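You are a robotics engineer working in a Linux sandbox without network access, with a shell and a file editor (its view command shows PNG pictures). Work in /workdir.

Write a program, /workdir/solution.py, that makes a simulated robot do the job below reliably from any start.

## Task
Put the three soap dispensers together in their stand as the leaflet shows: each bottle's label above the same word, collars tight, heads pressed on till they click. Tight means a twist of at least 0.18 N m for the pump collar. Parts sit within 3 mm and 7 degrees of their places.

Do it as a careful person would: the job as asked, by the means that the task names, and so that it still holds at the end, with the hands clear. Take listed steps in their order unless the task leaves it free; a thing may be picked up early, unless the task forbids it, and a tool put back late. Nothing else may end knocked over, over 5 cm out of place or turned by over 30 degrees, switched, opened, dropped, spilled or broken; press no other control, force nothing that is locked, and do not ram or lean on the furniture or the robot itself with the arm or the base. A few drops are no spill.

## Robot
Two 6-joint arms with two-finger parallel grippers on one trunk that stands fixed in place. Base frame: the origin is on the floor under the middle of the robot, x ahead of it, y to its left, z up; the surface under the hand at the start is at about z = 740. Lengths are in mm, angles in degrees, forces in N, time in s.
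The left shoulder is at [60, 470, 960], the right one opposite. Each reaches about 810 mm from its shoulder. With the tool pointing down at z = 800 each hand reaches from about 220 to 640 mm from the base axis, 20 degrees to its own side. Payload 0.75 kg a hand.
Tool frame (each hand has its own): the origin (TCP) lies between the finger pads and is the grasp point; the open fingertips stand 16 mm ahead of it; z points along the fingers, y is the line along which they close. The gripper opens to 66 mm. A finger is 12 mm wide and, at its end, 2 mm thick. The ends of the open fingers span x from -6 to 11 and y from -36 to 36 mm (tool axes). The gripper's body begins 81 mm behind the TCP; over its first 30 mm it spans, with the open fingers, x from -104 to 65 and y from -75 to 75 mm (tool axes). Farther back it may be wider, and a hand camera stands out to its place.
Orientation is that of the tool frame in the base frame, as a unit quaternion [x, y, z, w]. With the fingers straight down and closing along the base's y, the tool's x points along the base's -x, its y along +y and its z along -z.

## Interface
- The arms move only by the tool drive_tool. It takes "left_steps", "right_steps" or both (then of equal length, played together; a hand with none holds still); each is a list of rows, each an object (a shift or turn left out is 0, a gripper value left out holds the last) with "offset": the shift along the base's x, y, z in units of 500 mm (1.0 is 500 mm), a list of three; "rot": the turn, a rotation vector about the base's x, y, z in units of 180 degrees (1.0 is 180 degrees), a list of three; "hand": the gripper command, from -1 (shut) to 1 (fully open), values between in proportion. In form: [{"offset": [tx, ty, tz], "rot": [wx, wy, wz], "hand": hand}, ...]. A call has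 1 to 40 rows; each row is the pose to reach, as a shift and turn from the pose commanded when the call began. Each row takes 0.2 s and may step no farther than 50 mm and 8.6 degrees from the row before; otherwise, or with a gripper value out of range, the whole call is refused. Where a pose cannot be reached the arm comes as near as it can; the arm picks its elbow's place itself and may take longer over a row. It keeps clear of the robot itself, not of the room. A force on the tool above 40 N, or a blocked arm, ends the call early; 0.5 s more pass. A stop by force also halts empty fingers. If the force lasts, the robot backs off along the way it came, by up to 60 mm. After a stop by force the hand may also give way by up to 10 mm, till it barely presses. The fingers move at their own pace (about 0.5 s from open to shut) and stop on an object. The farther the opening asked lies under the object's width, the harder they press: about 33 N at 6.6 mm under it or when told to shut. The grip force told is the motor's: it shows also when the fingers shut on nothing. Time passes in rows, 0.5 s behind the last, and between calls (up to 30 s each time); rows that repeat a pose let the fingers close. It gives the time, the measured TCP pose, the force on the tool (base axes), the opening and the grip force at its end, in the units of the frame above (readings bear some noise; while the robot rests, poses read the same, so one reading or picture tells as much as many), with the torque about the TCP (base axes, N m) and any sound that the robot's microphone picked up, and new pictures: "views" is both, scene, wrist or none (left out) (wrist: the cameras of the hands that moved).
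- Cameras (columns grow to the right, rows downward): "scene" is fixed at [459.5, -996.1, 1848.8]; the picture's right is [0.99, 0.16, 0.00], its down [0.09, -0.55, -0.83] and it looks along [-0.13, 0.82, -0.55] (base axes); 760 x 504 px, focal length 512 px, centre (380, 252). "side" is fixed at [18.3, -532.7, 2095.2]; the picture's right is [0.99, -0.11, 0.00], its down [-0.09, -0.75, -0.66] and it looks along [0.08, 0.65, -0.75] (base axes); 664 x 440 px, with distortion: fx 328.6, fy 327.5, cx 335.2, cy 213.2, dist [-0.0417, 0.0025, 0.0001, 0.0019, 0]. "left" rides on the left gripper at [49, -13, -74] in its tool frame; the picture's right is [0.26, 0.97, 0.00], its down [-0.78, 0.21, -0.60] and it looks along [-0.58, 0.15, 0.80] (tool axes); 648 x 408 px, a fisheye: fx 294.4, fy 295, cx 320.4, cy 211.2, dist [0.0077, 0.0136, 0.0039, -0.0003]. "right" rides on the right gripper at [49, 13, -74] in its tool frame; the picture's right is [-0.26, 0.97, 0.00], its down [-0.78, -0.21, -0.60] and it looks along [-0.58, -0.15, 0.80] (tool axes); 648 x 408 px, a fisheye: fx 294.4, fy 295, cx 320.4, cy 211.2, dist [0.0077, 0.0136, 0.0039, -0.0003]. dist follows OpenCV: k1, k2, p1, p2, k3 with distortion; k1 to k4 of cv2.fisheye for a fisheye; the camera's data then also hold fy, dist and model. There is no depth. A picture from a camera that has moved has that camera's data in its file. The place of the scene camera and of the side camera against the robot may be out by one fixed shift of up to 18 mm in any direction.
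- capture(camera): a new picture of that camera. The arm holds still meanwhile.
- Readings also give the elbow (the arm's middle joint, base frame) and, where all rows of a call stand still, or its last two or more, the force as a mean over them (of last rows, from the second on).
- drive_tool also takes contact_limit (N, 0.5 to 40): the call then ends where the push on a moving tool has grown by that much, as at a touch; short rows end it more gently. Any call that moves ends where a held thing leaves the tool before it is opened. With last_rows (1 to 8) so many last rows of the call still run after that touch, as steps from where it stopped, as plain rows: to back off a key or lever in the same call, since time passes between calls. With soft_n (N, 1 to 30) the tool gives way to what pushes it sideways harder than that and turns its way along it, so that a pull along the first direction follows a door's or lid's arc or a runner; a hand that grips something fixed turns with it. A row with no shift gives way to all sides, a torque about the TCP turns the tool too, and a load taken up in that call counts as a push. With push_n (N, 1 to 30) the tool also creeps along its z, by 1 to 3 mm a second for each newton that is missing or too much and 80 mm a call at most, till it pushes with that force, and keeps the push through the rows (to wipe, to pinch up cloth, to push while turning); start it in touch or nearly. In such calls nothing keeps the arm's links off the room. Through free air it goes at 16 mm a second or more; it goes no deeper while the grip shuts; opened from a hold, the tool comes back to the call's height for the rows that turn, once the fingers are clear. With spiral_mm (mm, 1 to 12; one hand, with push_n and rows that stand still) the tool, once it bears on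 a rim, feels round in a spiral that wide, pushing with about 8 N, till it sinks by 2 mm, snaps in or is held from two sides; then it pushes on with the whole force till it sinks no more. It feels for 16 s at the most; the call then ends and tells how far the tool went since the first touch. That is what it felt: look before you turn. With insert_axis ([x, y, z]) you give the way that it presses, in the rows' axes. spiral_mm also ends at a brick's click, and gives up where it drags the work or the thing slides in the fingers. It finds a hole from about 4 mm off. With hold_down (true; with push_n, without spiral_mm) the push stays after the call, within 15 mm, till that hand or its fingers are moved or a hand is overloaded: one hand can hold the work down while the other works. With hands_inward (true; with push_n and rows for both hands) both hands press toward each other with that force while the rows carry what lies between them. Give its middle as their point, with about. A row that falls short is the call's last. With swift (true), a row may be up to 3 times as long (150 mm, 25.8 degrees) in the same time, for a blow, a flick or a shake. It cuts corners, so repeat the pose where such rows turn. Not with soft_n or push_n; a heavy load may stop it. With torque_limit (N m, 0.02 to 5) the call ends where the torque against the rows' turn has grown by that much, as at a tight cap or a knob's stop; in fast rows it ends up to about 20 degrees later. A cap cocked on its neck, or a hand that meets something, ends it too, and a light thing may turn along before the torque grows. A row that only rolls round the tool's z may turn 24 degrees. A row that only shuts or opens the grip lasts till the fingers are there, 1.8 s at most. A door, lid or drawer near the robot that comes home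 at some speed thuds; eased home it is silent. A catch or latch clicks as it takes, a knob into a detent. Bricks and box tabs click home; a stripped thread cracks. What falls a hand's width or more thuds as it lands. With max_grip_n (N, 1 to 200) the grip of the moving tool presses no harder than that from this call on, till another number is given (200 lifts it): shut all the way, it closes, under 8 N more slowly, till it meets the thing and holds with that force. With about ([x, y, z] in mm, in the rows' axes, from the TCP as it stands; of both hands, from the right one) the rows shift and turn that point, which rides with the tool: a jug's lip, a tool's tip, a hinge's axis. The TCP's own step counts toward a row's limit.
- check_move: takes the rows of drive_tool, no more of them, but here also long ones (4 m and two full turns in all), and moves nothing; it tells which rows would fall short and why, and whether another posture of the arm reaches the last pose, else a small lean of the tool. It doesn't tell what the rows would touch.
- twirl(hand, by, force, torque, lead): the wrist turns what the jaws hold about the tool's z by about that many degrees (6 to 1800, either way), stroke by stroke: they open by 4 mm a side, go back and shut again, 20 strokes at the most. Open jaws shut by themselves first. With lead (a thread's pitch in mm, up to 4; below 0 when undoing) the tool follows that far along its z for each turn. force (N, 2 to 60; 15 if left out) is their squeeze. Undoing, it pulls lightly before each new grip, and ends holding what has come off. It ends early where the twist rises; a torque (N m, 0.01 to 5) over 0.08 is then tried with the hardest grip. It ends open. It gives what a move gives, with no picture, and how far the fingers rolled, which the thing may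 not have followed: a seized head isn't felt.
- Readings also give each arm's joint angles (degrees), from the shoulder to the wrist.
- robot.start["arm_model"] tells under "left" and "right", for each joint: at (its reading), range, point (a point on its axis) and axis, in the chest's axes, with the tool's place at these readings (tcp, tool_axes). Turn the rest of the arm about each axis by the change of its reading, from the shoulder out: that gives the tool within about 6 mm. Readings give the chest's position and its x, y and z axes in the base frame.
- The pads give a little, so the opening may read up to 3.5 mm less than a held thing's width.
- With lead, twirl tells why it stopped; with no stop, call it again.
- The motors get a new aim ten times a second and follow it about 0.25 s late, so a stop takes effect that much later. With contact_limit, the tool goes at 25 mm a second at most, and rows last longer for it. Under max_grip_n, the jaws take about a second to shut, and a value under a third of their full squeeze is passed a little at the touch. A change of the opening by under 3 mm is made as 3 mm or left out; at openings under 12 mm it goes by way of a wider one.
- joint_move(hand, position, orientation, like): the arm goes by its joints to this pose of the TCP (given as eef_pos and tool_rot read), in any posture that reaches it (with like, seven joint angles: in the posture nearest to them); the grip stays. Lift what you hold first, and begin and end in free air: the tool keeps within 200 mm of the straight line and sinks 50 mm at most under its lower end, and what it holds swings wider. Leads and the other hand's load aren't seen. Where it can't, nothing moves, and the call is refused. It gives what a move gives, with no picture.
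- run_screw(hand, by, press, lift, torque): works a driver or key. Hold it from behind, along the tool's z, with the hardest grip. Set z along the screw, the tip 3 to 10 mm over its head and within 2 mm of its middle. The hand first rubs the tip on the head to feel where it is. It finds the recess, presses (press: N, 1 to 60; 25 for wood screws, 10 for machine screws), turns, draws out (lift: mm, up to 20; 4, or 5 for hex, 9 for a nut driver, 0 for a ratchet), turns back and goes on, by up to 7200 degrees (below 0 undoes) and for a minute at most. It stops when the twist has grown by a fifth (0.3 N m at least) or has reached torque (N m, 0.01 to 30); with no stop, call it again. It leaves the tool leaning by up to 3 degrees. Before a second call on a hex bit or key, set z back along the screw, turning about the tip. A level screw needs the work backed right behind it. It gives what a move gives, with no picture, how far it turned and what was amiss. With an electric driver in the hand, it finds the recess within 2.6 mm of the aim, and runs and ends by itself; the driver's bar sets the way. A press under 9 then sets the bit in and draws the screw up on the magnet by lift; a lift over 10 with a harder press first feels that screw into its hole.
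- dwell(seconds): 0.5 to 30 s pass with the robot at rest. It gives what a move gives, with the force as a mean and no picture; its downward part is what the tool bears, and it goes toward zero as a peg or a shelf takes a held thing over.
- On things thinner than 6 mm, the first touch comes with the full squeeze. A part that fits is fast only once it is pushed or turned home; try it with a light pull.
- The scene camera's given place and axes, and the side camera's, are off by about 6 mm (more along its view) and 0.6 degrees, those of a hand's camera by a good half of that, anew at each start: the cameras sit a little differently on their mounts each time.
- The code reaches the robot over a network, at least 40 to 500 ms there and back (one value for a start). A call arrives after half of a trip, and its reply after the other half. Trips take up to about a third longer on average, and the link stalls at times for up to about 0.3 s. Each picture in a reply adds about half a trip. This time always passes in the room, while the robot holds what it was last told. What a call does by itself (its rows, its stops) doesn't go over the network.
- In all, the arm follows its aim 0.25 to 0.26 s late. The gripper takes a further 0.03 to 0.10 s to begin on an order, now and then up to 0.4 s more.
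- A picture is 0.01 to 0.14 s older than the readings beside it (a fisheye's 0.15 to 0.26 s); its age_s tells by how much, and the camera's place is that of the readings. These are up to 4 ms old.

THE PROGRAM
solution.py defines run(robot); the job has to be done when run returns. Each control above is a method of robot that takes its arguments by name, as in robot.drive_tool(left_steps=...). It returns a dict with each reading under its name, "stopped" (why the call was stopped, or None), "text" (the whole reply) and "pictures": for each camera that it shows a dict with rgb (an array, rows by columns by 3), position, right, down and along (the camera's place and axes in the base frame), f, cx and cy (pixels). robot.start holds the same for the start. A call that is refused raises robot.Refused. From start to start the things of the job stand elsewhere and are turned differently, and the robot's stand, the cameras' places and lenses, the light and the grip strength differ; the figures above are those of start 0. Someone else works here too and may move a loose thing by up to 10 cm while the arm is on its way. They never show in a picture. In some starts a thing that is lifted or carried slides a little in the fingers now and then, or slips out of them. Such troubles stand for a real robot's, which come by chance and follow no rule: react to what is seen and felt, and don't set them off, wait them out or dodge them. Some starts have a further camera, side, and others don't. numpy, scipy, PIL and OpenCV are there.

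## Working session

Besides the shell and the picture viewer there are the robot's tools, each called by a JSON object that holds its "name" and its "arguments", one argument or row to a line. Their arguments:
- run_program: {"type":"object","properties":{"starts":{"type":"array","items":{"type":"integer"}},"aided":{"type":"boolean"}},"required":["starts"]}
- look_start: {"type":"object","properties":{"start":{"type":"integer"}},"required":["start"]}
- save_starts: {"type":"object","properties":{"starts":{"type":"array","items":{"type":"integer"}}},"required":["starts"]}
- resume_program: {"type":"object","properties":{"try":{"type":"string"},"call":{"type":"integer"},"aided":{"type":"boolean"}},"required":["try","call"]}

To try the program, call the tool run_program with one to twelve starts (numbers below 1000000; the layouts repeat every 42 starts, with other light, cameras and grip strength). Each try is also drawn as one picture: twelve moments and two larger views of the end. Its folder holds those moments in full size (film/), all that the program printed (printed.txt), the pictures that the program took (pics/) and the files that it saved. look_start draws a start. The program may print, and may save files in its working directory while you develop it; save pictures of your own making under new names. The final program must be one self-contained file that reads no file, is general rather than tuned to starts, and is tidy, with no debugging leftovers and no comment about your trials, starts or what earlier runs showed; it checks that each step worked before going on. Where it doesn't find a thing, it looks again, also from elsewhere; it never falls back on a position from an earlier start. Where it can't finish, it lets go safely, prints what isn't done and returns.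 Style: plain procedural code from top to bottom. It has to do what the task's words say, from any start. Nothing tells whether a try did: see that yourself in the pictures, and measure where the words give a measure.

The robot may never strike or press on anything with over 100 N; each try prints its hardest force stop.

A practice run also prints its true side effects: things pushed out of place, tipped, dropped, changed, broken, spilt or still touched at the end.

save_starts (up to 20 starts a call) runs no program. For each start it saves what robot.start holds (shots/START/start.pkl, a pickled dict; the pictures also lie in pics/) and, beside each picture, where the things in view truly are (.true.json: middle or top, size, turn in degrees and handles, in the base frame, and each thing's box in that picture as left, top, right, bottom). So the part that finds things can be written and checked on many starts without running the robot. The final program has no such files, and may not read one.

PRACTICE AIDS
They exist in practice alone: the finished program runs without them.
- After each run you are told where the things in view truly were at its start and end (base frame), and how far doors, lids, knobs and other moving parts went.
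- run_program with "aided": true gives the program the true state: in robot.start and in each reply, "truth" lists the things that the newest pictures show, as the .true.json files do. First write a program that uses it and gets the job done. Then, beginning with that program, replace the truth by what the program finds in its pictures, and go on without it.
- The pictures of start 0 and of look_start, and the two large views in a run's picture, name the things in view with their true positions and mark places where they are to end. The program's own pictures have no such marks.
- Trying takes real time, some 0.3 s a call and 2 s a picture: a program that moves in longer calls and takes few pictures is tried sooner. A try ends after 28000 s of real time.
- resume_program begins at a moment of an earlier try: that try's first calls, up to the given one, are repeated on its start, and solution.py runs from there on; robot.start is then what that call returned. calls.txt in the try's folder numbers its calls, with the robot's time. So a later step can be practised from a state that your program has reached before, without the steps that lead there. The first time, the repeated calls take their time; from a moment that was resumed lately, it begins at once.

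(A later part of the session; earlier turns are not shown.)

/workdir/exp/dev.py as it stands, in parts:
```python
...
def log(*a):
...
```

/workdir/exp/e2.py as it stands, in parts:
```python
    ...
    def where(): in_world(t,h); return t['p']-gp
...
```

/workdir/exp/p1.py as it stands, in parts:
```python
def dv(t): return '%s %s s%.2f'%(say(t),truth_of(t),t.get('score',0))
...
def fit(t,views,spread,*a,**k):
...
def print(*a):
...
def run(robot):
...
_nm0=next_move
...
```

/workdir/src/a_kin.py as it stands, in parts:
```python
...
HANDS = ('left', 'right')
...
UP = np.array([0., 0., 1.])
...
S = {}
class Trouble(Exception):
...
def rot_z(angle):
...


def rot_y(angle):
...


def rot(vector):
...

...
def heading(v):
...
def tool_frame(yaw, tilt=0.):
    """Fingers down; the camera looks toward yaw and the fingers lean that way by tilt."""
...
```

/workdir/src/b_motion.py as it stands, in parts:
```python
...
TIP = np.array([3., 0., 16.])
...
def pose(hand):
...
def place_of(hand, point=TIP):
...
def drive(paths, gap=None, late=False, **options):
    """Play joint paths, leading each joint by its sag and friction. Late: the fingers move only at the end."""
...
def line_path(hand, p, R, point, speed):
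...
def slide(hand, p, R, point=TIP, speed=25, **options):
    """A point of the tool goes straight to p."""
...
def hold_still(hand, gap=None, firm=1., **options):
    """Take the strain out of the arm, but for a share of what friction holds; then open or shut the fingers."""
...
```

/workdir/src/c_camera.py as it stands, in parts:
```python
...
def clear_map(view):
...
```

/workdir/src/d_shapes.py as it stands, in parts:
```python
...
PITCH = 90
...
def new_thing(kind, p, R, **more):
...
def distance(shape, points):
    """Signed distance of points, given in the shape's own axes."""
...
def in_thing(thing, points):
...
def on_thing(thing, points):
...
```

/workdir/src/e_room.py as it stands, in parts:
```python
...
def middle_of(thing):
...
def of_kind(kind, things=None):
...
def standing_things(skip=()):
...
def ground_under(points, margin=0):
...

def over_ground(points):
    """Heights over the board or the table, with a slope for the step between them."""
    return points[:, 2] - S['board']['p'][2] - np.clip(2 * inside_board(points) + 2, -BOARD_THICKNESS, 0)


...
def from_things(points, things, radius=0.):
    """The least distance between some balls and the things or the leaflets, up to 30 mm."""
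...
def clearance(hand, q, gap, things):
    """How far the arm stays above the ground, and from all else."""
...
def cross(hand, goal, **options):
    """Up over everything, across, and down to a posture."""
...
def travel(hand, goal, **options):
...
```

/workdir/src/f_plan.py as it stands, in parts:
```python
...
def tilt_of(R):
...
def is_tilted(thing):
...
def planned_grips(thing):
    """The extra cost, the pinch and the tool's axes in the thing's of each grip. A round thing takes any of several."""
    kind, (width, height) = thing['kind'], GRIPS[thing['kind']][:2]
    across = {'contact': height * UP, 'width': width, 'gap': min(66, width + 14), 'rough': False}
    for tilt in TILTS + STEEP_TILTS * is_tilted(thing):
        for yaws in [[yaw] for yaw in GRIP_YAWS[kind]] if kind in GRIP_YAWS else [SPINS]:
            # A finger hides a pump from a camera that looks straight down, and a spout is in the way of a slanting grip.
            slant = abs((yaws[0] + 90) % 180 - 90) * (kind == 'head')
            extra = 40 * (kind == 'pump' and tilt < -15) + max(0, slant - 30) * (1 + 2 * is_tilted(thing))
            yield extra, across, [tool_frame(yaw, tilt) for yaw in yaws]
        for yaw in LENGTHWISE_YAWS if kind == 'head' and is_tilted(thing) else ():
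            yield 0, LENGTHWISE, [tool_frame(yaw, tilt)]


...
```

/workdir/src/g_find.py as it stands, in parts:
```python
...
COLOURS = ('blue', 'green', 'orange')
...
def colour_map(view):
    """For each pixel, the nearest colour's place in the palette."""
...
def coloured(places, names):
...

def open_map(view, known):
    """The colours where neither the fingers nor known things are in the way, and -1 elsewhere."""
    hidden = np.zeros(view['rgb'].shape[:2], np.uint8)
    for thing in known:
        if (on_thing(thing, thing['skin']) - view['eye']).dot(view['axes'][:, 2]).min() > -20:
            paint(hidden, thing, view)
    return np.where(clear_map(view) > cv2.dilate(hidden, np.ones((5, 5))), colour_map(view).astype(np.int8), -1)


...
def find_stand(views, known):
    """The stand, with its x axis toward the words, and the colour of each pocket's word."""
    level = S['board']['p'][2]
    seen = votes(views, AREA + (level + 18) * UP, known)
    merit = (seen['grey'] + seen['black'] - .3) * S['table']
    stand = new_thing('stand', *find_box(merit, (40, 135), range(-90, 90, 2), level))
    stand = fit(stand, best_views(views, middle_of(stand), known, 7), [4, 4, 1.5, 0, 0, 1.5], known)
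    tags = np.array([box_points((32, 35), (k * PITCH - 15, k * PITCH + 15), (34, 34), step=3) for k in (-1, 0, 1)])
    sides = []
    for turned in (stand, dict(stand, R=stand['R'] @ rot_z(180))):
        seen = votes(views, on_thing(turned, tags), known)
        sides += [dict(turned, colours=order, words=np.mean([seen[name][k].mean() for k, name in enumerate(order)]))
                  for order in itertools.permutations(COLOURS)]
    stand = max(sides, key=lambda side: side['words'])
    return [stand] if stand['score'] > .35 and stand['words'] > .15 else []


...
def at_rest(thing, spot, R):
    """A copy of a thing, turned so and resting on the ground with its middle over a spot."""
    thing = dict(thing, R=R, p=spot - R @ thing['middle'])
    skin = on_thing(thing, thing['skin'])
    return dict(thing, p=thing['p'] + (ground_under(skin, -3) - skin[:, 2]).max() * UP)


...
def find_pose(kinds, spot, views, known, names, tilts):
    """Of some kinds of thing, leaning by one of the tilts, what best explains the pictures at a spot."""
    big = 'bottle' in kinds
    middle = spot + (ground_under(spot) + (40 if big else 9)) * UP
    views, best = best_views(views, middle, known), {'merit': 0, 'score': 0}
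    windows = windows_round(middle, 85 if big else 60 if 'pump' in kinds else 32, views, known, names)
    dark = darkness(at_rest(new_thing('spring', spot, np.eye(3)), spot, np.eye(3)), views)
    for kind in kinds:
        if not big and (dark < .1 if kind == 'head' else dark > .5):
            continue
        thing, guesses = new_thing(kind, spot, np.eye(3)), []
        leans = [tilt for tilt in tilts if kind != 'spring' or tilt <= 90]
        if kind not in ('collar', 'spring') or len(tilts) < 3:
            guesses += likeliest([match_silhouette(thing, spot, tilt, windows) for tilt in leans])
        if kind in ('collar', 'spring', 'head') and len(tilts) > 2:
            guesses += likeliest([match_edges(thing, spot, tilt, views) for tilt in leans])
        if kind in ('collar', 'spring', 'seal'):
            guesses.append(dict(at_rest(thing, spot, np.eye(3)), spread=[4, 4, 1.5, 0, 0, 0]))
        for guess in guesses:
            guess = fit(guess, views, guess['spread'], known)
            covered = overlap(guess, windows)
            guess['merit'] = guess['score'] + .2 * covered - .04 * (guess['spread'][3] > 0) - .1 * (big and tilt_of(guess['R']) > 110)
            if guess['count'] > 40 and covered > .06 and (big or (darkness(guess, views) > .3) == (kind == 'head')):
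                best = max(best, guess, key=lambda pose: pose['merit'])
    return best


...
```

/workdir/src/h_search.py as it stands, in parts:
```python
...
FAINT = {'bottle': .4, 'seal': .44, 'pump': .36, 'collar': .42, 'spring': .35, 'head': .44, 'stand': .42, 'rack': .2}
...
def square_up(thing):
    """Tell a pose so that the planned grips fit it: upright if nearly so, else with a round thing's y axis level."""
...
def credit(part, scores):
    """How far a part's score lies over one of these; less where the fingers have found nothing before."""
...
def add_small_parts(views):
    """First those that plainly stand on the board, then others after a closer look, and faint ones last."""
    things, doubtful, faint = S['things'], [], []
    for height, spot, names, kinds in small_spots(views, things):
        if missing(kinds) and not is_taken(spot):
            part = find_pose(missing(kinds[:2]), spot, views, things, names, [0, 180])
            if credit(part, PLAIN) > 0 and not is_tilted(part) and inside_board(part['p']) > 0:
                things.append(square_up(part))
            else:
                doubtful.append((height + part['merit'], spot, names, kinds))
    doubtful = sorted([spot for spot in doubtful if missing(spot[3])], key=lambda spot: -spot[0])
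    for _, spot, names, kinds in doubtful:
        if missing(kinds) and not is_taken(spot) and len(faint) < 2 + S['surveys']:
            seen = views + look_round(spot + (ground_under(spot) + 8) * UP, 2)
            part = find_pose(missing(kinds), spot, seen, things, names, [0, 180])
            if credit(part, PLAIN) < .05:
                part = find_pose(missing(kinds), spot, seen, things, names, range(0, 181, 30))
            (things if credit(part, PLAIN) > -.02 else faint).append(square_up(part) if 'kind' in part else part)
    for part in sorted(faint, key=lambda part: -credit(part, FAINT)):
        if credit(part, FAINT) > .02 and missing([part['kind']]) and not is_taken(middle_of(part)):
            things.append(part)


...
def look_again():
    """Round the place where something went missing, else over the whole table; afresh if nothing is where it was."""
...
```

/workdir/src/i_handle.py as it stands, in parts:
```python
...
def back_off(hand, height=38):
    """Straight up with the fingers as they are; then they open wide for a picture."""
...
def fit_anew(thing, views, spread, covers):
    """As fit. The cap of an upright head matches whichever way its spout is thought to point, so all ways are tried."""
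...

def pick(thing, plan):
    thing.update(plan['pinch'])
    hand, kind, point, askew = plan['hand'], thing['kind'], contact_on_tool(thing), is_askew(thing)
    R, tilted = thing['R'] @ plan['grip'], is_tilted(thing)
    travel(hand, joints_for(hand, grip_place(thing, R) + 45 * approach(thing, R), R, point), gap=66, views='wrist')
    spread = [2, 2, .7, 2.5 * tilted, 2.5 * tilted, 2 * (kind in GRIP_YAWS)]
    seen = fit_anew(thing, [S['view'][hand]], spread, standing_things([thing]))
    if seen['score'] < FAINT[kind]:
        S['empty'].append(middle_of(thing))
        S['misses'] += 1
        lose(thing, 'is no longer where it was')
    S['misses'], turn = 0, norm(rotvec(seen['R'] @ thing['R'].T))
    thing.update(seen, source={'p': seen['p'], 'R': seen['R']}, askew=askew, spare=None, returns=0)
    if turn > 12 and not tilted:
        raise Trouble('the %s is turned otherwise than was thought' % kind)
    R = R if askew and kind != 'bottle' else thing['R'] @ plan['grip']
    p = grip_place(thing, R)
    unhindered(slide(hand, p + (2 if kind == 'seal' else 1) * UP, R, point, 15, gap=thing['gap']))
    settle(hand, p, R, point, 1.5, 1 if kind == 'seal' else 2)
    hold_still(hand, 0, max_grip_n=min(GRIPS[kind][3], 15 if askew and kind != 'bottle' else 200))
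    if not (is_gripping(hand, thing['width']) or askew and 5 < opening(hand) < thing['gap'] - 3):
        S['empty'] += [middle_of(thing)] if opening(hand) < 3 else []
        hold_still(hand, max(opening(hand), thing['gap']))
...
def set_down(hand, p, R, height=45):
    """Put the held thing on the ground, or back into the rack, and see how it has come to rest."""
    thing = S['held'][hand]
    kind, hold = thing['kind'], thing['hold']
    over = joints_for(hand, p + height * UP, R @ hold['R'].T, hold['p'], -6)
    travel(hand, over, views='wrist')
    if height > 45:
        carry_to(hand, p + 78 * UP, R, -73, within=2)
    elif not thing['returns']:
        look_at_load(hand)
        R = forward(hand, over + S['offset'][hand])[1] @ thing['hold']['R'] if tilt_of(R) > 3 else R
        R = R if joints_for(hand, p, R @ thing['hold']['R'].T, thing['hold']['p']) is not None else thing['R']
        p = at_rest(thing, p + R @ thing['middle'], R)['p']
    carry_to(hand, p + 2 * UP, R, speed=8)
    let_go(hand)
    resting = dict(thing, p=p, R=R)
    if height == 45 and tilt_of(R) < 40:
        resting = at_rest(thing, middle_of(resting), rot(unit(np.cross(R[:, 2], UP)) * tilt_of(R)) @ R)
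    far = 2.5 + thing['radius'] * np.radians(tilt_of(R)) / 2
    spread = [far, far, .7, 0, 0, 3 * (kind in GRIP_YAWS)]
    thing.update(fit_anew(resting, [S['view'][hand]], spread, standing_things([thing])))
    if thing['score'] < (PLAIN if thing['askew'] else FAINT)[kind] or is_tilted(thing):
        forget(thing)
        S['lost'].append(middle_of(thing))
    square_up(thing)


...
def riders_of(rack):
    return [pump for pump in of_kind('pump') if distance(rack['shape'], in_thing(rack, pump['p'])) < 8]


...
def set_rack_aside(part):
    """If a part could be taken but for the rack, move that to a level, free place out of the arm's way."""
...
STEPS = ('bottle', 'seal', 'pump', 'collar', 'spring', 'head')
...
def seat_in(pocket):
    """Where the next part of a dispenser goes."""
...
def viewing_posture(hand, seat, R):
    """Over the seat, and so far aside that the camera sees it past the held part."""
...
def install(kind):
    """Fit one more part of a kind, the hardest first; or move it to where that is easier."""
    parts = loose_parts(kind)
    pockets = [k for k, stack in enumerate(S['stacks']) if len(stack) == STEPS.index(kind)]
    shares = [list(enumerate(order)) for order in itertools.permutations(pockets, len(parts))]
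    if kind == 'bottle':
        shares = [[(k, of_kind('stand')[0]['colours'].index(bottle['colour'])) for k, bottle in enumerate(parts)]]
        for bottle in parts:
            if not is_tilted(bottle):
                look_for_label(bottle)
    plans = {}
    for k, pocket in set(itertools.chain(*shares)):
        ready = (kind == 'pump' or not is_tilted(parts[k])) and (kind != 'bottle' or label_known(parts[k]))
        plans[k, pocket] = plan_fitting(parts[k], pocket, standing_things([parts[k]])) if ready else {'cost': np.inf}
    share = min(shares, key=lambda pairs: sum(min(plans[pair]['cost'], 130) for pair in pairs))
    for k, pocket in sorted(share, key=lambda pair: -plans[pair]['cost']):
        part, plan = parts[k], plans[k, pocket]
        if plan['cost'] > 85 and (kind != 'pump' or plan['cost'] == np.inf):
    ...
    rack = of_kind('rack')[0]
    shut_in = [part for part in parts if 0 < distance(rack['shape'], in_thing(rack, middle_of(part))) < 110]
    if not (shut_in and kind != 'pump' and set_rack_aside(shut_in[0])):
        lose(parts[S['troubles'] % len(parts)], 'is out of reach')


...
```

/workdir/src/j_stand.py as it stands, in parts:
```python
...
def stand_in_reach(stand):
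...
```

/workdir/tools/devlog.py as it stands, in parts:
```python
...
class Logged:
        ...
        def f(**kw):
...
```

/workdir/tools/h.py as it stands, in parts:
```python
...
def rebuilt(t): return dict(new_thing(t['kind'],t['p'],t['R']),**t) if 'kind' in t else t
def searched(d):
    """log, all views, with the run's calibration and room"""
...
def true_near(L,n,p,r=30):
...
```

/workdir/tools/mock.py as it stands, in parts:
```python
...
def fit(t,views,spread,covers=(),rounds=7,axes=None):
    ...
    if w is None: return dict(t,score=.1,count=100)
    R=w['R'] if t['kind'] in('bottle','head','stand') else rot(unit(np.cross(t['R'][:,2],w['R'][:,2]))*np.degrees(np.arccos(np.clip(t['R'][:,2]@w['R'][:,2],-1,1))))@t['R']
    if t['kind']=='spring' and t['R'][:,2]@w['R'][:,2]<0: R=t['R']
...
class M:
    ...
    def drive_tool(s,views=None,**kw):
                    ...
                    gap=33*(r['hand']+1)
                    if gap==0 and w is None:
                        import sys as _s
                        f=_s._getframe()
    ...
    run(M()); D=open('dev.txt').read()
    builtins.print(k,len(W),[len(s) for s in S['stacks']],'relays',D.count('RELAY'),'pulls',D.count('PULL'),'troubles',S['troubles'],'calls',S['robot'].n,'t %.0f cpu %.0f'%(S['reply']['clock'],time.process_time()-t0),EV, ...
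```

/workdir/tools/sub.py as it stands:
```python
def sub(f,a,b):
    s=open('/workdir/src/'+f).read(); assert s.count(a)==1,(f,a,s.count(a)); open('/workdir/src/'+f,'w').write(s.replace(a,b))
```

```bash
cd /workdir; rm -rf src_old10; cp -r src src_old10; cat > /tmp/ed.py <<'E'
exec(open('/workdir/tools/sub.py').read())
sub('f_plan.py','''            extra = 40 * (kind == 'pump' and tilt < -15) + max(0, slant - 30) * (1 + 2 * is_tilted(thing))
            yield extra, across, [tool_frame(yaw, tilt) for yaw in yaws]
''','''            if slant < 30 or not is_tilted(thing):
                yield 40 * (kind == 'pump' and tilt < -15) + max(0, slant - 30), across, [tool_frame(yaw, tilt) for yaw in yaws]
''')
sub('e_room.py','''def over_ground(points):''','''def over_stand(points):
    """How high the stand is under each point: at its top, at the floor of a pocket, or not at all."""
    height = np.zeros(np.shape(points)[:-1])
    for stand in of_kind('stand'):
        x, y = abs(in_thing(stand, points).T[:2])
        height += (x < 37) * (y < 132) * np.where((x < 30) & (abs((y + PITCH / 2) % PITCH - PITCH / 2) < 30), 12, 34)
    return height


def over_ground(points):''')
sub('g_find.py','''    """A copy of a thing, turned so and resting on the ground with its middle over a spot."""''','''    """A copy of a thing, turned so and resting on the ground or the stand with its middle over a spot."""''')
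sub('g_find.py','''(ground_under(skin, -3) - skin[:, 2]).max() * UP)''','''(ground_under(skin, -3) + over_stand(skin) - skin[:, 2]).max() * UP)''')
sub('g_find.py','''def open_map(view, known):
    """The colours where neither the fingers nor known things are in the way, and -1 elsewhere."""''','''def missing_colours(known):
    return [colour for colour in COLOURS if all(thing.get('colour') != colour for thing in known)]


def open_map(view, known):
    """The colours where neither the fingers nor known things are in the way, and -1 elsewhere. A missing bottle's always shows."""''')
sub('g_find.py','''    return np.where(clear_map(view) > cv2.dilate(hidden, np.ones((5, 5))), colour_map(view).astype(np.int8), -1)''',
'''    hidden = cv2.dilate(hidden, np.ones((5, 5))) > coloured(colour_map(view), missing_colours(known))
    return np.where(clear_map(view) > hidden, colour_map(view).astype(np.int8), -1)''')
sub('g_find.py','''    level = S['board']['p'][2]
    wanted = [colour for colour in COLOURS if all(thing.get('colour') != colour for thing in known)]
''','''    level, wanted = S['board']['p'][2], missing_colours(known)
''')
sub('g_find.py','''            guesses.append(dict(at_rest(thing, spot, np.eye(3)), spread=[4, 4, 1.5, 0, 0, 0]))''',
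'''            guesses += [dict(at_rest(thing, spot, rot_y(tilt)), spread=[4, 4, 1.5, 0, 0, 0]) for tilt in leans if tilt % 180 == 0]''')
sub('h_search.py','''        if credit(part, FAINT) > .02 and missing''','''        if credit(part, FAINT) > .02 - .025 * max(0, S['surveys'] - 2) and missing''')
sub('i_handle.py','''def pick(thing, plan):''','''def fit_loose(thing, views, spread):
    """As fit_anew, for a thing that lies about. A ring looks much the same either way up, so both ways are tried."""
    covers = standing_things([thing])
    seen = fit_anew(thing, views, spread, covers)
    if thing['kind'] not in ('seal', 'collar') or abs(seen['R'][2, 2]) < .95:
        return seen
    R = seen['R'] @ rot_y(180)
    other = fit(dict(seen, R=R, p=middle_of(seen) - R @ seen['middle']), views, [2, 2, .7, 0, 0, 0], covers)
    # The inside of an upturned collar lies in the shade.
    return max(seen, other, key=lambda way: way['score'] - .04 * way['R'][2, 2] * (thing['kind'] == 'collar'))


def pick(thing, plan):''')
sub('i_handle.py','''    seen = fit_anew(thing, [S['view'][hand]], spread, standing_things([thing]))
    if seen['score'] < FAINT[kind]:
        S['empty']''','''    seen = fit_loose(thing, [S['view'][hand]], spread)
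    if seen['score'] < min(FAINT[kind], thing['score'] - .05):
        S['empty']''')
sub('i_handle.py','''    if turn > 12 and not tilted:
''','''    if turn > (90 if tilted else 12):
        square_up(thing)
''')
sub('i_handle.py','''    thing.update(fit_anew(resting, [S['view'][hand]], spread, standing_things([thing])))''','''    thing.update(resting)
    thing.update(fit_loose(thing, [S['view'][hand]], spread))''')
sub('i_handle.py','''    for k, pocket in sorted(share, key=lambda pair: -plans[pair]['cost']):''','''    for k, pocket in sorted(share, key=lambda pair: (-over_stand(middle_of(parts[pair[0]])), -plans[pair]['cost'])):''')
sub('i_handle.py','''    """Fit one more part of a kind, the hardest first; or move it to where that is easier."""''','''    """Fit one more part of a kind, or move it to where that is easier: first any that is on the stand, then the hardest."""''')
E
python /tmp/ed.py; cat > /tmp/rp.py <<'E'
# re-run logged find_pose calls for bottles with the present code
exec(open('/workdir/tools/h.py').read())
def say(t): return '%s %s yaw %.0f tilt %.0f s%.2f'%(t['kind'],t['p'].round(1),heading(t['R'][:,0]),tilt_of(t['R']),t['score']) if 'kind' in t else '-'
for d,kind,lo in [a.split(':') for a in sys.argv[1:]]:
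    d=glob.glob('runs/'+d)[-1]; L,V=searched(d); print(d)
    n0=[l[0] for l in L if l[1]=='note' and l[2]=='cal'][0]
    for l in L:
        if l[1]=='note' and l[2]=='pose' and l[3][0]==[kind] and l[0]>=int(lo) and l[0]<int(lo)+12 and l[3][4].get('score',0)>.3:
            kinds,spot,names,tilts,res,known=l[3]; known=[rebuilt(t) for t in known]; S['things']=known
            vs=[v for v in V if v['n']<=l[0] and (l[0]-v['n']<8 or l[0]<30)]
            r=find_pose(kinds,spot,vs,known,names,tilts); T=true_near(L,l[0],spot)
            print(l[0],len(tilts),'was',say(res),'now',say(r),T and (T['centre'],T['tilt']))
E
python /tmp/rp.py 024_start1298:bottle:103 024_start1268:collar:283 024_start1278:collar:40 024_start1277:bottle:11 024_start1296:bottle:11; sed -n '/##.*left the tool/,+14p' runs/024_start1298/dev.txt | cut -c1-200
```

```text
runs/024_start1298
109 1 was bottle [295.4 -22.9 755.9] yaw 12 tilt 0 s0.44 now bottle [266.8 -17.1 754.7] yaw 5 tilt 0 s0.32 None
109 4 was bottle [295.4 -22.9 755.9] yaw 12 tilt 0 s0.44 now bottle [334.5 -57.  789.7] yaw 77 tilt 1 s0.58 None
111 4 was bottle [336.  -55.3 864.3] yaw -178 tilt 179 s0.45 now bottle [336.9 -55.2 788.8] yaw -89 tilt 0 s0.64 None
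runs/024_start1268
285 2 was collar [531.3 505.5 771. ] yaw -168 tilt 180 s0.65 now collar [531.1 505.5 770.9] yaw -169 tilt 180 s0.67 ([542.0, 502.0, 761.0], 180)
285 2 was collar [531.7 505.1 752.6] yaw 0 tilt 0 s0.55 now collar [531.  505.5 771. ] yaw 180 tilt 180 s0.67 ([542.0, 502.0, 761.0], 180)
runs/024_start1278
42 2 was collar [471.9 423.7 766.7] yaw 171 tilt 180 s0.42 now collar [466.6 421.9 752.5] yaw -21 tilt 0 s0.43 None
42 2 was collar [466.8 415.6 770. ] yaw -130 tilt 180 s0.61 now collar [466.7 416.  769.9] yaw -162 tilt 180 s0.63 None
42 2 was collar [466.6 415.3 752.4] yaw 0 tilt 0 s0.55 now collar [466.6 416.  769.9] yaw 180 tilt 180 s0.63 None
runs/024_start1277
11 1 was bottle [394.8 345.9 752.1] yaw 22 tilt 0 s0.66 now bottle [394.8 345.9 752.1] yaw 22 tilt 0 s0.66 ([396.0, 343.0, 805.0], 0)
11 1 was bottle [603.8 189.5 739.8] yaw -2 tilt 0 s0.30 now bottle [603.8 189.5 739.8] yaw -2 tilt 0 s0.30 ([612.0, 185.0, 794.0], 45)
11 4 was bottle [577.1 189.6 756.3] yaw -2 tilt 43 s0.60 now bottle [577.1 189.6 756.3] yaw -2 tilt 43 s0.60 ([612.0, 185.0, 794.0], 45)
11 1 was bottle [ 376.7 -132.   752.5] yaw 57 tilt 0 s0.61 now bottle [ 376.7 -132.   752.5] yaw 57 tilt 0 s0.61 ([374.0, -135.0, 805.0], 0)
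14 4 was bottle [575.4 189.5 757.1] yaw 2 tilt 45 s0.59 now bottle [575.4 189.5 757.1] yaw 2 tilt 45 s0.59 ([612.0, 185.0, 794.0], 45)
runs/024_start1296
11 1 was bottle [640.3 170.9 750.6] yaw 2 tilt 0 s0.36 now bottle [640.3 170.9 750.6] yaw 2 tilt 0 s0.36 ([664.0, 174.0, 795.0], 42)
11 4 was bottle [621.  170.  756.5] yaw -0 tilt 46 s0.65 now bottle [621.  170.  756.5] yaw -0 tilt 46 s0.65 ([664.0, 174.0, 795.0], 42)
11 1 was bottle [508.9 352.4 751.3] yaw 36 tilt 0 s0.60 now bottle [508.9 352.4 751.3] yaw 36 tilt 0 s0.60 ([512.0, 354.0, 805.0], 0)
11 1 was bottle [544.4 465.6 751.2] yaw 12 tilt 0 s0.65 now bottle [544.4 465.6 751.2] yaw 12 tilt 0 s0.65 ([547.0, 468.0, 805.0], 0)
14 1 was bottle [654.1 170.2 738.7] yaw 1 tilt 0 s0.33 now bottle [654.1 170.2 738.7] yaw 1 tilt 0 s0.33 ([664.0, 174.0, 795.0], 42)
14 4 was bottle [624.1 169.3 754.1] yaw -1 tilt 42 s0.64 now bottle [624.1 169.3 754.1] yaw -1 tilt 42 s0.64 ([664.0, 174.0, 795.0], 42)
102 384s ## Trying again, as a move ended early: stopped in row 28 (left hand): the held thing left the tool; the commanded pose is now the measured one.
102 384s PUT BACK left
105 388s ## Trying again, as the bottle has left the hand.
105 388s LOOK AGAIN [array([323.55, -71.89, 920.78])]
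109 404s looked [323.55 -71.89 754.93] [('left', 285), ('right', 286), ('right', 288)]
109 404s pose [257.5 -10. ] ['bottle'] 1 bottle [295.4 -22.9 755.9] yaw 12 tilt 0 merit 0.61 score 0.44
109 404s pose [257.5 -10. ] ['bottle'] 4 bottle [295.4 -22.9 755.9] yaw 12 tilt 0 merit 0.61 score 0.44
111 413s looked [295.45 -22.93 809.44] [('right', 217), ('right', 219)]
111 413s pose [295.45 -22.93] ['bottle'] 1 bottle [315.3 -47.6 753.8] yaw 52 tilt 0 merit 0.29 score 0.23
111 413s pose [295.45 -22.93] ['bottle'] 4 bottle [336.  -55.3 864.3] yaw -178 tilt 179 merit 0.42 score 0.45
111 413s searched 20 cpu 92
111 413s     label orange [ 3.87 -1.35  0.   -0.16]
111 413s FIT bottleo [ 442.4 -155.9  755.1] yaw 120 tilt 0 ('T', [446, -154], -151.0, 0, [752.0, 859.0]) s0.63 pocket 2 right cost 1 grip -90/0 cpu 93
114 423s     grip 49.0 True
115 427s     look_at_load bottle d [ 0.3  0.5 -0.2] [-0.  -0.1 -0.1] s0.64/177 ('T', [329, -112], -93.0, 1, [801.0, 908.0])
```

```bash
cd /workdir; cat > /tmp/ed.py <<'E'
exec(open('/workdir/tools/sub.py').read())
sub('i_handle.py','''min(FAINT[kind], thing['score'] - .05):''','''np.clip(thing['score'] - .04, FAINT[kind] - .08, FAINT[kind]):''')
E
python /tmp/ed.py; cat > exp/d1.py <<'E'
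# practice only: the program lets parts fall itself, to try the recovery
MOST_TROUBLES=60
D={}
def let_fall(t,k,p,row=None,lean=0):
    hand=p['hand']; log('DROP',dv(t),'row',row,'lean',lean)
    pick(t,p)
    goal=viewing_posture(hand,seat_in(k),p['R']); _d=drive
    if lean:
        slide(hand,place_of(hand)+35*UP,pose(hand)[1],speed=20)
        for _ in range(6):
            a=D['rng'].uniform(0,360); R=rot(rot_z(a)[:,0]*lean)@pose(hand)[1]; g=place_of(hand)+25*UP
            path=line_path(hand,g,R,TIP,25)
            if path and clearance(hand,path[-1],66,standing_things())[1]>10 and clearance(hand,path[-1],66,standing_things())[0]>20: drive({hand:path}); break
        hold_still(hand,66)
    elif row is None:
        travel(hand,goal); slide(hand,place_of(hand)+[*D['rng'].normal(0,12,2),5],pose(hand)[1]); hold_still(hand,66)
    else:
        def cut(paths,**o):
            path=paths[hand][:row+3]; n=len(path)
            _p=play
            def pl_(aims,gaps,**k): return _p(aims,[None]*max(0,n-3)+[66]*min(3,n),**k)
            globals()['play']=pl_
            try: _d({hand:path})
            finally: globals()['play']=_p
            raise Stop()
        globals()['drive']=cut
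        try: cross(hand,goal)
        except Stop: pass
        finally: globals()['drive']=_d
    hold_still(hand,66); back_off(hand,20); hold_still(hand,0)
    D['since']=S['surveys'],S['troubles'],S['reply']['clock']
    raise Trouble('it was let fall')
class Stop(Exception): pass
_fit_part=fit_part; _nm=next_move
def setup():
    seed=int(abs(S['robot'].start['left_eef_pos'][0])*10)+int(abs(S['robot'].start['right_eef_pos'][1])*10)
    D.update(rng=np.random.default_rng(seed),mode=os.environ.get('MODE') or 'AB'[seed%5>1],k=seed//5%4,dropped=False,count={})
    log('MODE',D['mode'])
import os
ORDER=('collar','spring','head','seal')
def next_move():
    if not D: setup()
    holding=[h for h in HANDS if S['held'][h] is not None]
    if not holding and (S['reply']['clock']>1550 or min(map(len,S['stacks']))>2 and D['mode']=='A'): log('CAP'); S['troubles']=99; return
    if D['mode']=='A' or holding or not (of_kind('stand') and stand_in_reach(of_kind('stand')[0])) : return _nm0()
    kind=ORDER[D['k']%4]
    if D['dropped'] and (S['surveys']>D['since'][0]+1 or S['troubles']>D['since'][1]+5):
        log('GIVEN UP',kind); D.update(k=D['k']+1,dropped=False); S.update(surveys=2,lost=[]); return
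    if S['lost'] or D['dropped'] and len(of_kind(kind))<D['had']: return look_again()
    if not of_kind(kind): D['k']+=1; return
    S['stacks']=[[],[],[]]
    for k in range(3):
        for name in STEPS[:STEPS.index(kind)]: S['stacks'][k].append(new_thing(name,seat_in(k),np.eye(3),tight=True))
    install(kind)
def fit_part(t,k,p):
    r=D['rng']; kind=t['kind']
    if D['mode']=='A':
        n=D['count'][kind]=D['count'].get(kind,0)+1
        if kind=='bottle' and n==1: return let_fall(t,k,p,*[(5,0),(12,0),(0,25)][r.integers(3)])
        if kind=='bottle' and n==4: return let_fall(t,k,p)
        if kind=='pump' and n in(1,3,5): return let_fall(t,k,p,*[(3,0),(7,0),(12,0),(16,0)][r.integers(4)])
        return _fit_part(t,k,p)
    if D['dropped']:
        log('RECOVERED',kind,'in %.0f s'%(S['reply']['clock']-D['since'][2]),[(x['name'],x['tilt']) for x in S['robot'].truth or [] if kind in x['name']]); D.update(k=D['k']+1,dropped=False); S['surveys']=min(S['surveys'],2); return
    D.update(dropped=True,had=len(of_kind(kind)),since=(S['surveys'],S['troubles'],S['reply']['clock']))
    let_fall(t,k,p,*[(5,0),(6,0),(14,0),(0,30),(0,45)][r.integers(5)])
def final_report(): pass
E
MODE=A EXP="p1 d1" timeout 500 python tools/mock.py 12; grep -E "DROP|##|MODE" /tmp/mock/12/dev.txt | cut -c1-150 | head; MODE=B EXP="p1 d1" timeout 200 python tools/mock.py 12;  grep -E "DROP|##|MODE|RECOV|GIVEN" /tmp/mock/12/dev.txt | cut -c1-150 | head -20
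```

```text
0 0s MODE A
60 156s DROP bottleo [521.7 464.3 755.3] yaw 93 tilt 0 None s0.60 row 5 lean 0
0 0s MODE B
60 156s DROP collar [605.1 339.4 755.3] yaw 33 tilt 0 None s0.60 row 6 lean 0
61 162s ## Trying again, as the collar is turned otherwise than was thought.
62 166s ## Trying again, as the collar is turned otherwise than was thought.
62 166s RECOVERED collar in 10 s []
62 166s DROP spring [321.9 305.1 754.9] yaw 15 tilt 0 None s0.65 row 5 lean 0Traceback (most recent call last):
  File "/workdir/tools/mock.py", line 89, in <module>
    run(M()); D=open('dev.txt').read()
    ~~~^^^^^
  File "p1", line 32, in run
    s.c={'left':(np.array([330,60,1000.]),tool_frame(-10)),'right':(np.array([400,-330,960.]),tool_frame(-20,20))}; s.o=dict(clock=0,pictures={},text='',stopped=None); s.held={}; s.turn=0; s.worst={}
     ^^^^^^^^^^^^^^^^^^^
  File "/workdir/src/k_run.py", line 57, in run
    next_move()
    ~~~~~~~~~^^
  File "d1", line 45, in next_move
    assert norm(p-s.c[h][0])<50 and (norm(a)<8.6 or norm(a)<24 and norm(np.cross(a,R[:,2]))<.5),(norm(p-s.c[h][0]),a)
                                                                                                ^^^^^^
  File "/workdir/src/k_run.py", line 45, in next_move
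    install(kind)
    ~~~~~~~^^^^^^
  File "/workdir/src/i_handle.py", line 411, in install
    return fit_part(part, pocket, plan)
  File "d1", line 59, in fit_part
    if 'hand' in r:
    
  File "d1", line 30, in let_fall
    class Refused(Exception): pass
    
  File "/workdir/src/b_motion.py", line 191, in hold_still
    return play({hand: postures}, [None] * (len(postures) - 1) + [gap], **options)
  File "/workdir/exp/dev.py", line 16, in g
    r=f(*a,**k)
  File "/workdir/src/b_motion.py", line 78, in play
    reply = take(S['robot'].drive_tool(**options))
                 ~~~~~~~~~~~~~~~~~~~~~^^^^^^^^^^^
  File "/workdir/tools/devlog.py", line 14, in f
    o=getattr(s.r,name)(**kw); s.n+=1; s.put(name,kw,o)
  File "/workdir/tools/mock.py", line 64, in drive_tool
    while f.f_code.co_name not in('pick','pull','tighten','aim_spout'): f=f.f_back
          ^^^^^^^^
AttributeError: 'NoneType' object has no attribute 'f_code'
Traceback (most recent call last):
  File "/workdir/tools/mock.py", line 89, in <module>
    run(M()); D=open('dev.txt').read()
    ~~~^^^^^
  File "p1", line 32, in run
    s.c={'left':(np.array([330,60,1000.]),tool_frame(-10)),'right':(np.array([400,-330,960.]),tool_frame(-20,20))}; s.o=dict(clock=0,pictures={},text='',stopped=None); s.held={}; s.turn=0; s.worst={}
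     ^^^^^^^^^^^^^^^^^^^
  File "/workdir/src/k_run.py", line 57, in run
    next_move()
    ~~~~~~~~~^^
  File "d1", line 54, in next_move
    if 'torque_limit' in kw: o['stopped']='torque'; break
    
  File "/workdir/src/i_handle.py", line 411, in install
    return fit_part(part, pocket, plan)
  File "d1", line 66, in fit_part
    if w is not None: s.held[h]=w; keep_hold(w,p,R); gap=t['width']-1 if w['kind']!='stand' else 38 if abs(in_thing(w,p)[1])<90 else 19
    ^^^^^^^^^^^^^^^^^^^^^^^^^^^^^^^^^^^^^^^^^^^^^^
  File "d1", line 30, in let_fall
    class Refused(Exception): pass
    
  File "/workdir/src/b_motion.py", line 191, in hold_still
    return play({hand: postures}, [None] * (len(postures) - 1) + [gap], **options)
  File "/workdir/exp/dev.py", line 16, in g
    r=f(*a,**k)
  File "/workdir/src/b_motion.py", line 78, in play
    reply = take(S['robot'].drive_tool(**options))
                 ~~~~~~~~~~~~~~~~~~~~~^^^^^^^^^^^
  File "/workdir/tools/devlog.py", line 14, in f
    o=getattr(s.r,name)(**kw); s.n+=1; s.put(name,kw,o)
  File "/workdir/tools/mock.py", line 64, in drive_tool
    while f.f_code.co_name not in('pick','pull','tighten','aim_spout'): f=f.f_back
          ^^^^^^^^
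AttributeError: 'NoneType' object has no attribute 'f_code'
```

```bash
cd /workdir; python - <<'E'
s=open('tools/mock.py').read()
s=s.replace("""    R=w['R'] if t['kind']""","""    if t['kind'] in('collar','seal') and t['R'][:,2]@w['R'][:,2]<-.9: return dict(t,score=.4,count=100)
    R=w['R'] if t['kind']""")
s=s.replace("""                    if gap==0 and w is None:
""","""                    import inspect as _i
                    callers=[f.function for f in _i.stack(0)]
                    if gap==0 and w is None and not {'pick','pull','tighten','aim_spout'}&set(callers): pass
                    elif gap>0 and w is not None and 'let_fall' in callers and 'pick' not in callers:
                        del s.held[h]; r=D['rng']; tl=90 if w['kind']=='pump' else [0,90,180][r.integers(2 if w['kind'] in('spring','bottle') else 3)]
                        for _ in range(50):
                            w.update(at_rest(w,middle_of(w)*[1,1,0]+r.normal(0,25,3),rot_z(r.uniform(0,360))@rot_y(81 if tl==90 and w['kind']=='head' else tl)@rot_z(76*(w['kind']=='head'))))
                            if from_things(on_thing(w,w['skin']),[u for u in W if u is not w])>0: break
                        log('LANDED',say(w))
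                    elif gap==0 and w is None:
""")
s=s.replace("run(M()); D=open('dev.txt').read()","run(M()); D_=open('dev.txt').read()").replace("D.count(","D_.count(")
open('tools/mock.py','w').write(s)
E
(MODE=A EXP="p1 d1" timeout 550 python tools/mock.py 12; grep -E "DROP|##|MODE|LANDED|RELAY" /tmp/mock/12/dev.txt | cut -c1-170 | head -30) > /tmp/o1 2>&1 & (MODE=B EXP="p1 d1" timeout 550 python tools/mock.py 14;  grep -E "DROP|##|MODE|RECOV|GIVEN|LANDED|RELAY" /tmp/mock/14/dev.txt | cut -c1-170 | head -70) > /tmp/o2 2>&1; wait; cat /tmp/o1 /tmp/o2
```

```text
12 20 [2, 3, 3] relays 6 pulls 1 troubles 99 calls 407 t 1574 cpu 67 []
0 0s MODE A
0 0s RELAY seal [415.7 254.7 755.1] yaw 22 tilt 0 None s0.60 left cost 0 grip -60/0 to [403. 375. 755.] lean 0 cpu 1
9 21s RELAY head [338.6 -40.4 754.5] yaw 125 tilt 0 None s0.60 right cost 16 grip -20/0 to [ 335. -267.  743.] lean 0 cpu 1
17 44s RELAY head [380.9  37.7 755.3] yaw -10 tilt 0 None s0.60 left cost 12 grip -20/0 to [525. 612. 755.] lean 0 cpu 2
25 70s RELAY spring [311.7 212.9 755.9] yaw 1 tilt 0 None s0.60 left cost 8 grip -45/0 to [322. 305. 755.] lean 0 cpu 3
32 88s RELAY spring [338.3  28.6 756.6] yaw -13 tilt 0 None s0.60 left cost 13 grip -45/0 to [363. 333. 755.] lean 0 cpu 3
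39 107s RELAY spring [412.2 179.7 756.6] yaw -3 tilt 0 None s0.60 left cost 15 grip -30/0 to [444. 528. 755.] lean 0 cpu 4
60 156s DROP bottleo [521.7 464.3 755.3] yaw 93 tilt 0 None s0.60 row 5 lean 0
63 165s LANDED bottleo [527.2 412.5 754.9] yaw -109 tilt 0
67 172s ## Trying again, as it was let fall.
70 176s ## Trying again, as the bottle has left the hand.
92 244s DROP bottleb [361.6 481.6 755.4] yaw -173 tilt 0 None s0.60 row None lean 0
97 260s LANDED bottleb [ 376.2 -212.   754.9] yaw -150 tilt 0
101 265s ## Trying again, as it was let fall.
104 269s ## Trying again, as the bottle has left the hand.
148 387s DROP pump [547.6 -17.6 841.3] yaw 0 tilt 0 None s0.60 row 16 lean 0
153 403s LANDED pump [263.   11.4 758.2] yaw 62 tilt 90
157 410s ## Trying again, as it was let fall.
160 414s ## Trying again, as the pump has left the hand.
176 464s DROP pump [ 543.6 -128.1  841.1] yaw 0 tilt 0 None s0.60 row 3 lean 0
180 474s LANDED pump [ 471.3 -122.6  766.7] yaw 96 tilt 90
184 479s ## Trying again, as it was let fall.
187 484s ## Trying again, as the pump has left the hand.
201 537s ## Trying again, as the pump is out of reach.
205 560s ## Trying again, as the pump is out of reach.
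209 578s ## Trying again, as the pump is out of reach.
214 603s ## Trying again, as the pump is out of reach.
218 621s ## Trying again, as the pump is out of reach.
222 643s ## Trying again, as the pump is out of reach.
226 663s ## Trying again, as the pump is out of reach.
Traceback (most recent call last):
  File "/workdir/tools/mock.py", line 97, in <module>
    SC=pickle.load(open('/tmp/scene%s.pkl'%k,'rb')); W[:]=[dict(new_thing(t['kind'],t['p'],t['R']),**{n:t[n] for n in('colour','colours') if n in t}) for t in SC['things']]; EV.clear()
                   ~~~~^^^^^^^^^^^^^^^^^^^^^^^^^^^
FileNotFoundError: [Errno 2] No such file or directory: '/tmp/scene14.pkl'
grep: /tmp/mock/14/dev.txt: No such file or directory
```

```bash
cd /workdir; ls /tmp/scene*.pkl | tr '\n' ' '; cat > /tmp/ed.py <<'E'
exec(open('/workdir/tools/sub.py').read())
sub('i_handle.py','''    shut_in = [part for part in parts if 0 < distance(rack['shape'], in_thing(rack, middle_of(part))) < 110]
    if not (shut_in and kind != 'pump' and set_rack_aside(shut_in[0])):''','''    shut_in = [part for part in parts if 0 < distance(rack['shape'], in_thing(rack, middle_of(part))) < 130]
    if not (shut_in and set_rack_aside(shut_in[0])):''')
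sub('i_handle.py','''    return [pump for pump in of_kind('pump') if distance(rack['shape'], in_thing(rack, pump['p'])) < 8]''','''    return [pump for pump in of_kind('pump') if distance(rack['shape'], in_thing(rack, middle_of(pump))) < 0]''')
E
python /tmp/ed.py; (MODE=A EXP="p1 d1" timeout 550 python tools/mock.py 12; grep -E "DROP|##|MODE|LANDED|RELAY" /tmp/mock/12/dev.txt | cut -c1-170 | sed -n 16,40p) > /tmp/o1 2>&1 & (MODE=B EXP="p1 d1" timeout 550 python tools/mock.py 31;  grep -E "DROP|##|MODE|RECOV|GIVEN|LANDED|RELAY" /tmp/mock/31/dev.txt | grep -v -E "let fall|left the hand" | cut -c1-170 | head -70) > /tmp/o2 2>&1; wait; cat /tmp/o1 /tmp/o2
```

```text
/tmp/scene0.pkl /tmp/scene1.pkl /tmp/scene10.pkl /tmp/scene11.pkl /tmp/scene12.pkl /tmp/scene13.pkl /tmp/scene15.pkl /tmp/scene17.pkl /tmp/scene18.pkl /tmp/scene2.pkl /tmp/scene21.pkl /tmp/scene22.pkl /tmp/scene24.pkl /tmp/scene28.pkl /tmp/scene29.pkl /tmp/scene3.pkl /tmp/scene30.pkl /tmp/scene31.pkl /tmp/scene32.pkl /tmp/scene33.pkl /tmp/scene35.pkl /tmp/scene36.pkl /tmp/scene37.pkl /tmp/scene39.pkl /tmp/scene4.pkl /tmp/scene40.pkl /tmp/scene41.pkl /tmp/scene5.pkl /tmp/scene6.pkl /tmp/scene7.pkl /tmp/scene8.pkl 12 20 [2, 3, 3] relays 6 pulls 1 troubles 99 calls 407 t 1574 cpu 78 []
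148 387s DROP pump [547.6 -17.6 841.3] yaw 0 tilt 0 None s0.60 row 16 lean 0
153 403s LANDED pump [263.   11.4 758.2] yaw 62 tilt 90
157 410s ## Trying again, as it was let fall.
160 414s ## Trying again, as the pump has left the hand.
176 464s DROP pump [ 543.6 -128.1  841.1] yaw 0 tilt 0 None s0.60 row 3 lean 0
180 474s LANDED pump [ 471.3 -122.6  766.7] yaw 96 tilt 90
184 479s ## Trying again, as it was let fall.
187 484s ## Trying again, as the pump has left the hand.
201 537s ## Trying again, as the pump is out of reach.
205 560s ## Trying again, as the pump is out of reach.
209 578s ## Trying again, as the pump is out of reach.
214 603s ## Trying again, as the pump is out of reach.
218 621s ## Trying again, as the pump is out of reach.
222 643s ## Trying again, as the pump is out of reach.
226 663s ## Trying again, as the pump is out of reach.
230 683s ## Trying again, as the pump is out of reach.
234 703s ## Trying again, as the pump is out of reach.
238 723s ## Trying again, as the pump is out of reach.
242 743s ## Trying again, as the pump is out of reach.
246 764s ## Trying again, as the pump is out of reach.
250 783s ## Trying again, as the pump is out of reach.
254 804s ## Trying again, as the pump is out of reach.
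258 823s ## Trying again, as the pump is out of reach.
262 844s ## Trying again, as the pump is out of reach.
266 864s ## Trying again, as the pump is out of reach.
31 20 [5, 5, 5] relays 21 pulls 3 troubles 99 calls 536 t 1565 cpu 148 ['ground -1@368']
0 0s MODE B
0 0s RELAY head [322.1 -75.3 753.5] yaw -92 tilt 0 None s0.60 right cost 0 grip 160/0 to [ 322. -253.  751.] lean 0 cpu 1
26 53s RELAY bottleb [495.6  93.9 752.5] yaw -81 tilt 0 None s0.60 left cost 18 grip -90/0 to [430. 333. 751.] lean 0 cpu 2
34 83s RELAY seal [300.9  11.  754.1] yaw 40 tilt 0 None s0.60 left cost 0 grip -105/0 to [295. 193. 751.] lean 0 cpu 2
42 102s RELAY seal [332.8 127.4 752. ] yaw 29 tilt 0 None s0.60 left cost 0 grip -75/0 to [335. 249. 751.] lean 0 cpu 3
50 120s RELAY spring [405.6 192.1 752.1] yaw -45 tilt 0 None s0.60 left cost 16 grip -0/0 to [403. 445. 739.] lean 0 cpu 4
57 137s RELAY spring [291.7  98.8 753.6] yaw -11 tilt 0 None s0.60 left cost 15 grip -45/0 to [471. 445. 739.] lean 0 cpu 4
78 189s RELAY head [ 363.5 -173.7  751.3] yaw 148 tilt 0 None s0.60 right cost 2 grip -160/0 to [ 403. -393.  751.] lean 0 cpu 6
101 240s DROP collar [ 542.3 -160.4  751.9] yaw 55 tilt 0 None s0.60 row 6 lean 0
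105 257s LANDED collar [ 523.7 -175.2  751.4] yaw -109 tilt 0
117 290s RECOVERED collar in 27 s []
117 290s DROP spring [471.  444.7 739.4] yaw 45 tilt 0 None s0.65 row 14 lean 0
121 301s LANDED spring [535.7 113.1 759.8] yaw 86 tilt 90
133 336s RELAY spring [535.7 113.1 759.8] yaw 86 tilt 90 None s0.60 left cost 99 grip -180/-35 to [444. -86. 751.] lean 0 cpu 16
141 359s RECOVERED spring in 51 s []
141 359s DROP head [ 401.1 -299.9  752.5] yaw -155 tilt 0 None s0.60 row 0 lean 45
147 377s LANDED head [ 419.6 -327.1  751.4] yaw -57 tilt 0
158 408s RECOVERED head in 26 s []
158 408s DROP seal [581.2 299.  751.6] yaw 2 tilt 0 None s0.60 row 14 lean 0
162 420s LANDED seal [505.4  -6.1 751.4] yaw -159 tilt 0
174 455s RECOVERED seal in 27 s []
174 455s DROP collar [ 523.7 -175.2  751.4] yaw -109 tilt 0 None s0.60 row 0 lean 30
180 473s LANDED collar [ 476.3 -282.   768.5] yaw 75 tilt 90
192 505s RELAY collar [ 476.3 -282.   768.5] yaw 75 tilt 90 None s0.60 right cost 110 grip -15/45 to [ 390. -253.  751.] lean 0 cpu 31
199 529s RECOVERED collar in 51 s []
199 529s DROP spring [ 422.3 -142.5  752.3] yaw 9 tilt 0 None s0.60 row 14 lean 0
202 537s LANDED spring [ 393.  -124.8  759.8] yaw 72 tilt 90
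213 568s RELAY spring [ 397.6 -110.1  759.8] yaw 72 tilt 90 None s0.60 right cost 129 grip -15/68 to [ 431. -450.  753.] lean 12 cpu 38
222 601s RECOVERED spring in 57 s []
222 601s DROP head [ 321.9 -253.   751.4] yaw -120 tilt 0 None s0.65 row 0 lean 30
227 613s LANDED head [ 300.8 -207.   751.4] yaw -66 tilt 0
239 650s RECOVERED head in 32 s []
239 650s DROP seal [505.4  -6.1 751.4] yaw -159 tilt 0 None s0.60 row 14 lean 0
243 661s LANDED seal [390.9 -87.8 760.4] yaw 9 tilt 180
255 696s RELAY seal [390.9 -87.8 760.4] yaw 9 tilt 180 None s0.60 right cost 204 grip 30/150 to [432.  36. 765.] lean 100 cpu 49
267 740s RELAY seal [431.9  35.8 763.5] yaw 111 tilt 90 None s0.60 right cost 152 grip 170/-90 to [ 347. -307.  756.] lean 38 cpu 53
277 772s RECOVERED seal in 104 s []
277 772s DROP collar [ 422.3 -186.4  751.9] yaw 17 tilt 0 None s0.60 row 5 lean 0
280 782s LANDED collar [ 422.4 -152.4  768.5] yaw 157 tilt 90
291 811s RELAY collar [ 422.4 -152.4  768.5] yaw 157 tilt 90 None s0.60 right cost 101 grip 0/68 to [ 445. -158.  756.] lean 17 cpu 61
299 839s RECOVERED collar in 51 s []
299 839s DROP spring [403.2 444.7 739.4] yaw -30 tilt 0 None s0.65 row 6 lean 0
303 852s LANDED spring [411.3 432.5 739.4] yaw -58 tilt 0
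314 883s RECOVERED spring in 25 s []
314 883s DROP head [ 419.6 -327.1  751.4] yaw -57 tilt 0 None s0.60 row 0 lean 45
319 897s LANDED head [ 425.7 -340.4  772.4] yaw -48 tilt 180
329 923s RELAY head [ 425.7 -340.4  772.4] yaw -48 tilt 180 None s0.60 right cost 187 grip -102/-135 to [ 440. -548.  755.] lean 100 cpu 72
339 957s RELAY head [ 440.5 -548.1  749.9] yaw -104 tilt 81 None s0.60 right cost 159 grip -90/68 to [444.  66. 753.] lean 10 cpu 85
348 992s RECOVERED head in 90 s []
348 992s DROP seal [294.8 193.5 751.4] yaw 60 tilt 0 None s0.65 row 5 lean 0
353 1006s LANDED seal [274.2 166.  760.4] yaw 97 tilt 180
363 1030s RELAY seal [274.2 166.  760.4] yaw 97 tilt 180 None s0.60 left cost 225 grip -105/-150 to [298. 162. 765.] lean 100 cpu 92
376 1077s RELAY seal [297.6 162.  763.5] yaw 128 tilt 90 None s0.60 left cost 222 grip 180/-80 to [298. 165. 756.] lean 38 cpu 97
384 1098s RECOVERED seal in 86 s []
384 1098s DROP collar [ 389.7 -253.   751.4] yaw 105 tilt 0 None s0.65 row 14 lean 0
388 1110s LANDED collar [ 375.5 -139.6  751.4] yaw -55 tilt 0
400 1146s RECOVERED collar in 28 s []
400 1146s DROP spring [ 430.3 -448.4  752.9] yaw 135 tilt 0 None s0.65 row 0 lean 45
405 1160s LANDED spring [ 447.4 -461.7  751.4] yaw -93 tilt 0
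415 1183s RECOVERED spring in 18 s []
415 1183s DROP head [ 300.8 -207.   751.4] yaw -66 tilt 0 None s0.60 row 0 lean 30
421 1201s LANDED head [ 256.4 -218.7  760.4] yaw 166 tilt 180
431 1224s RELAY head [ 256.4 -218.7  760.4] yaw 166 tilt 180 None s0.60 right cost 359 grip 180/150 to [ 423. -245.  791.] lean 100 cpu 110
441 1263s RELAY head [ 423.3 -244.9  761.9] yaw -41 tilt 81 None s0.60 right cost 77 grip -78/35 to [ 417. -253.  751.] lean 0 cpu 128
449 1291s RECOVERED head in 85 s []
449 1291s DROP seal [294.8 165.6 751.4] yaw 165 tilt 0 None s0.65 row 5 lean 0
454 1305s LANDED seal [259.9 110.1 748.4] yaw -84 tilt 180
466 1340s RECOVERED seal in 29 s []
466 1340s DROP collar [ 375.5 -139.6  751.4] yaw -55 tilt 0 None s0.60 row 0 lean 30
472 1359s LANDED collar [390.9 -59.5 768.5] yaw -158 tilt 90
```

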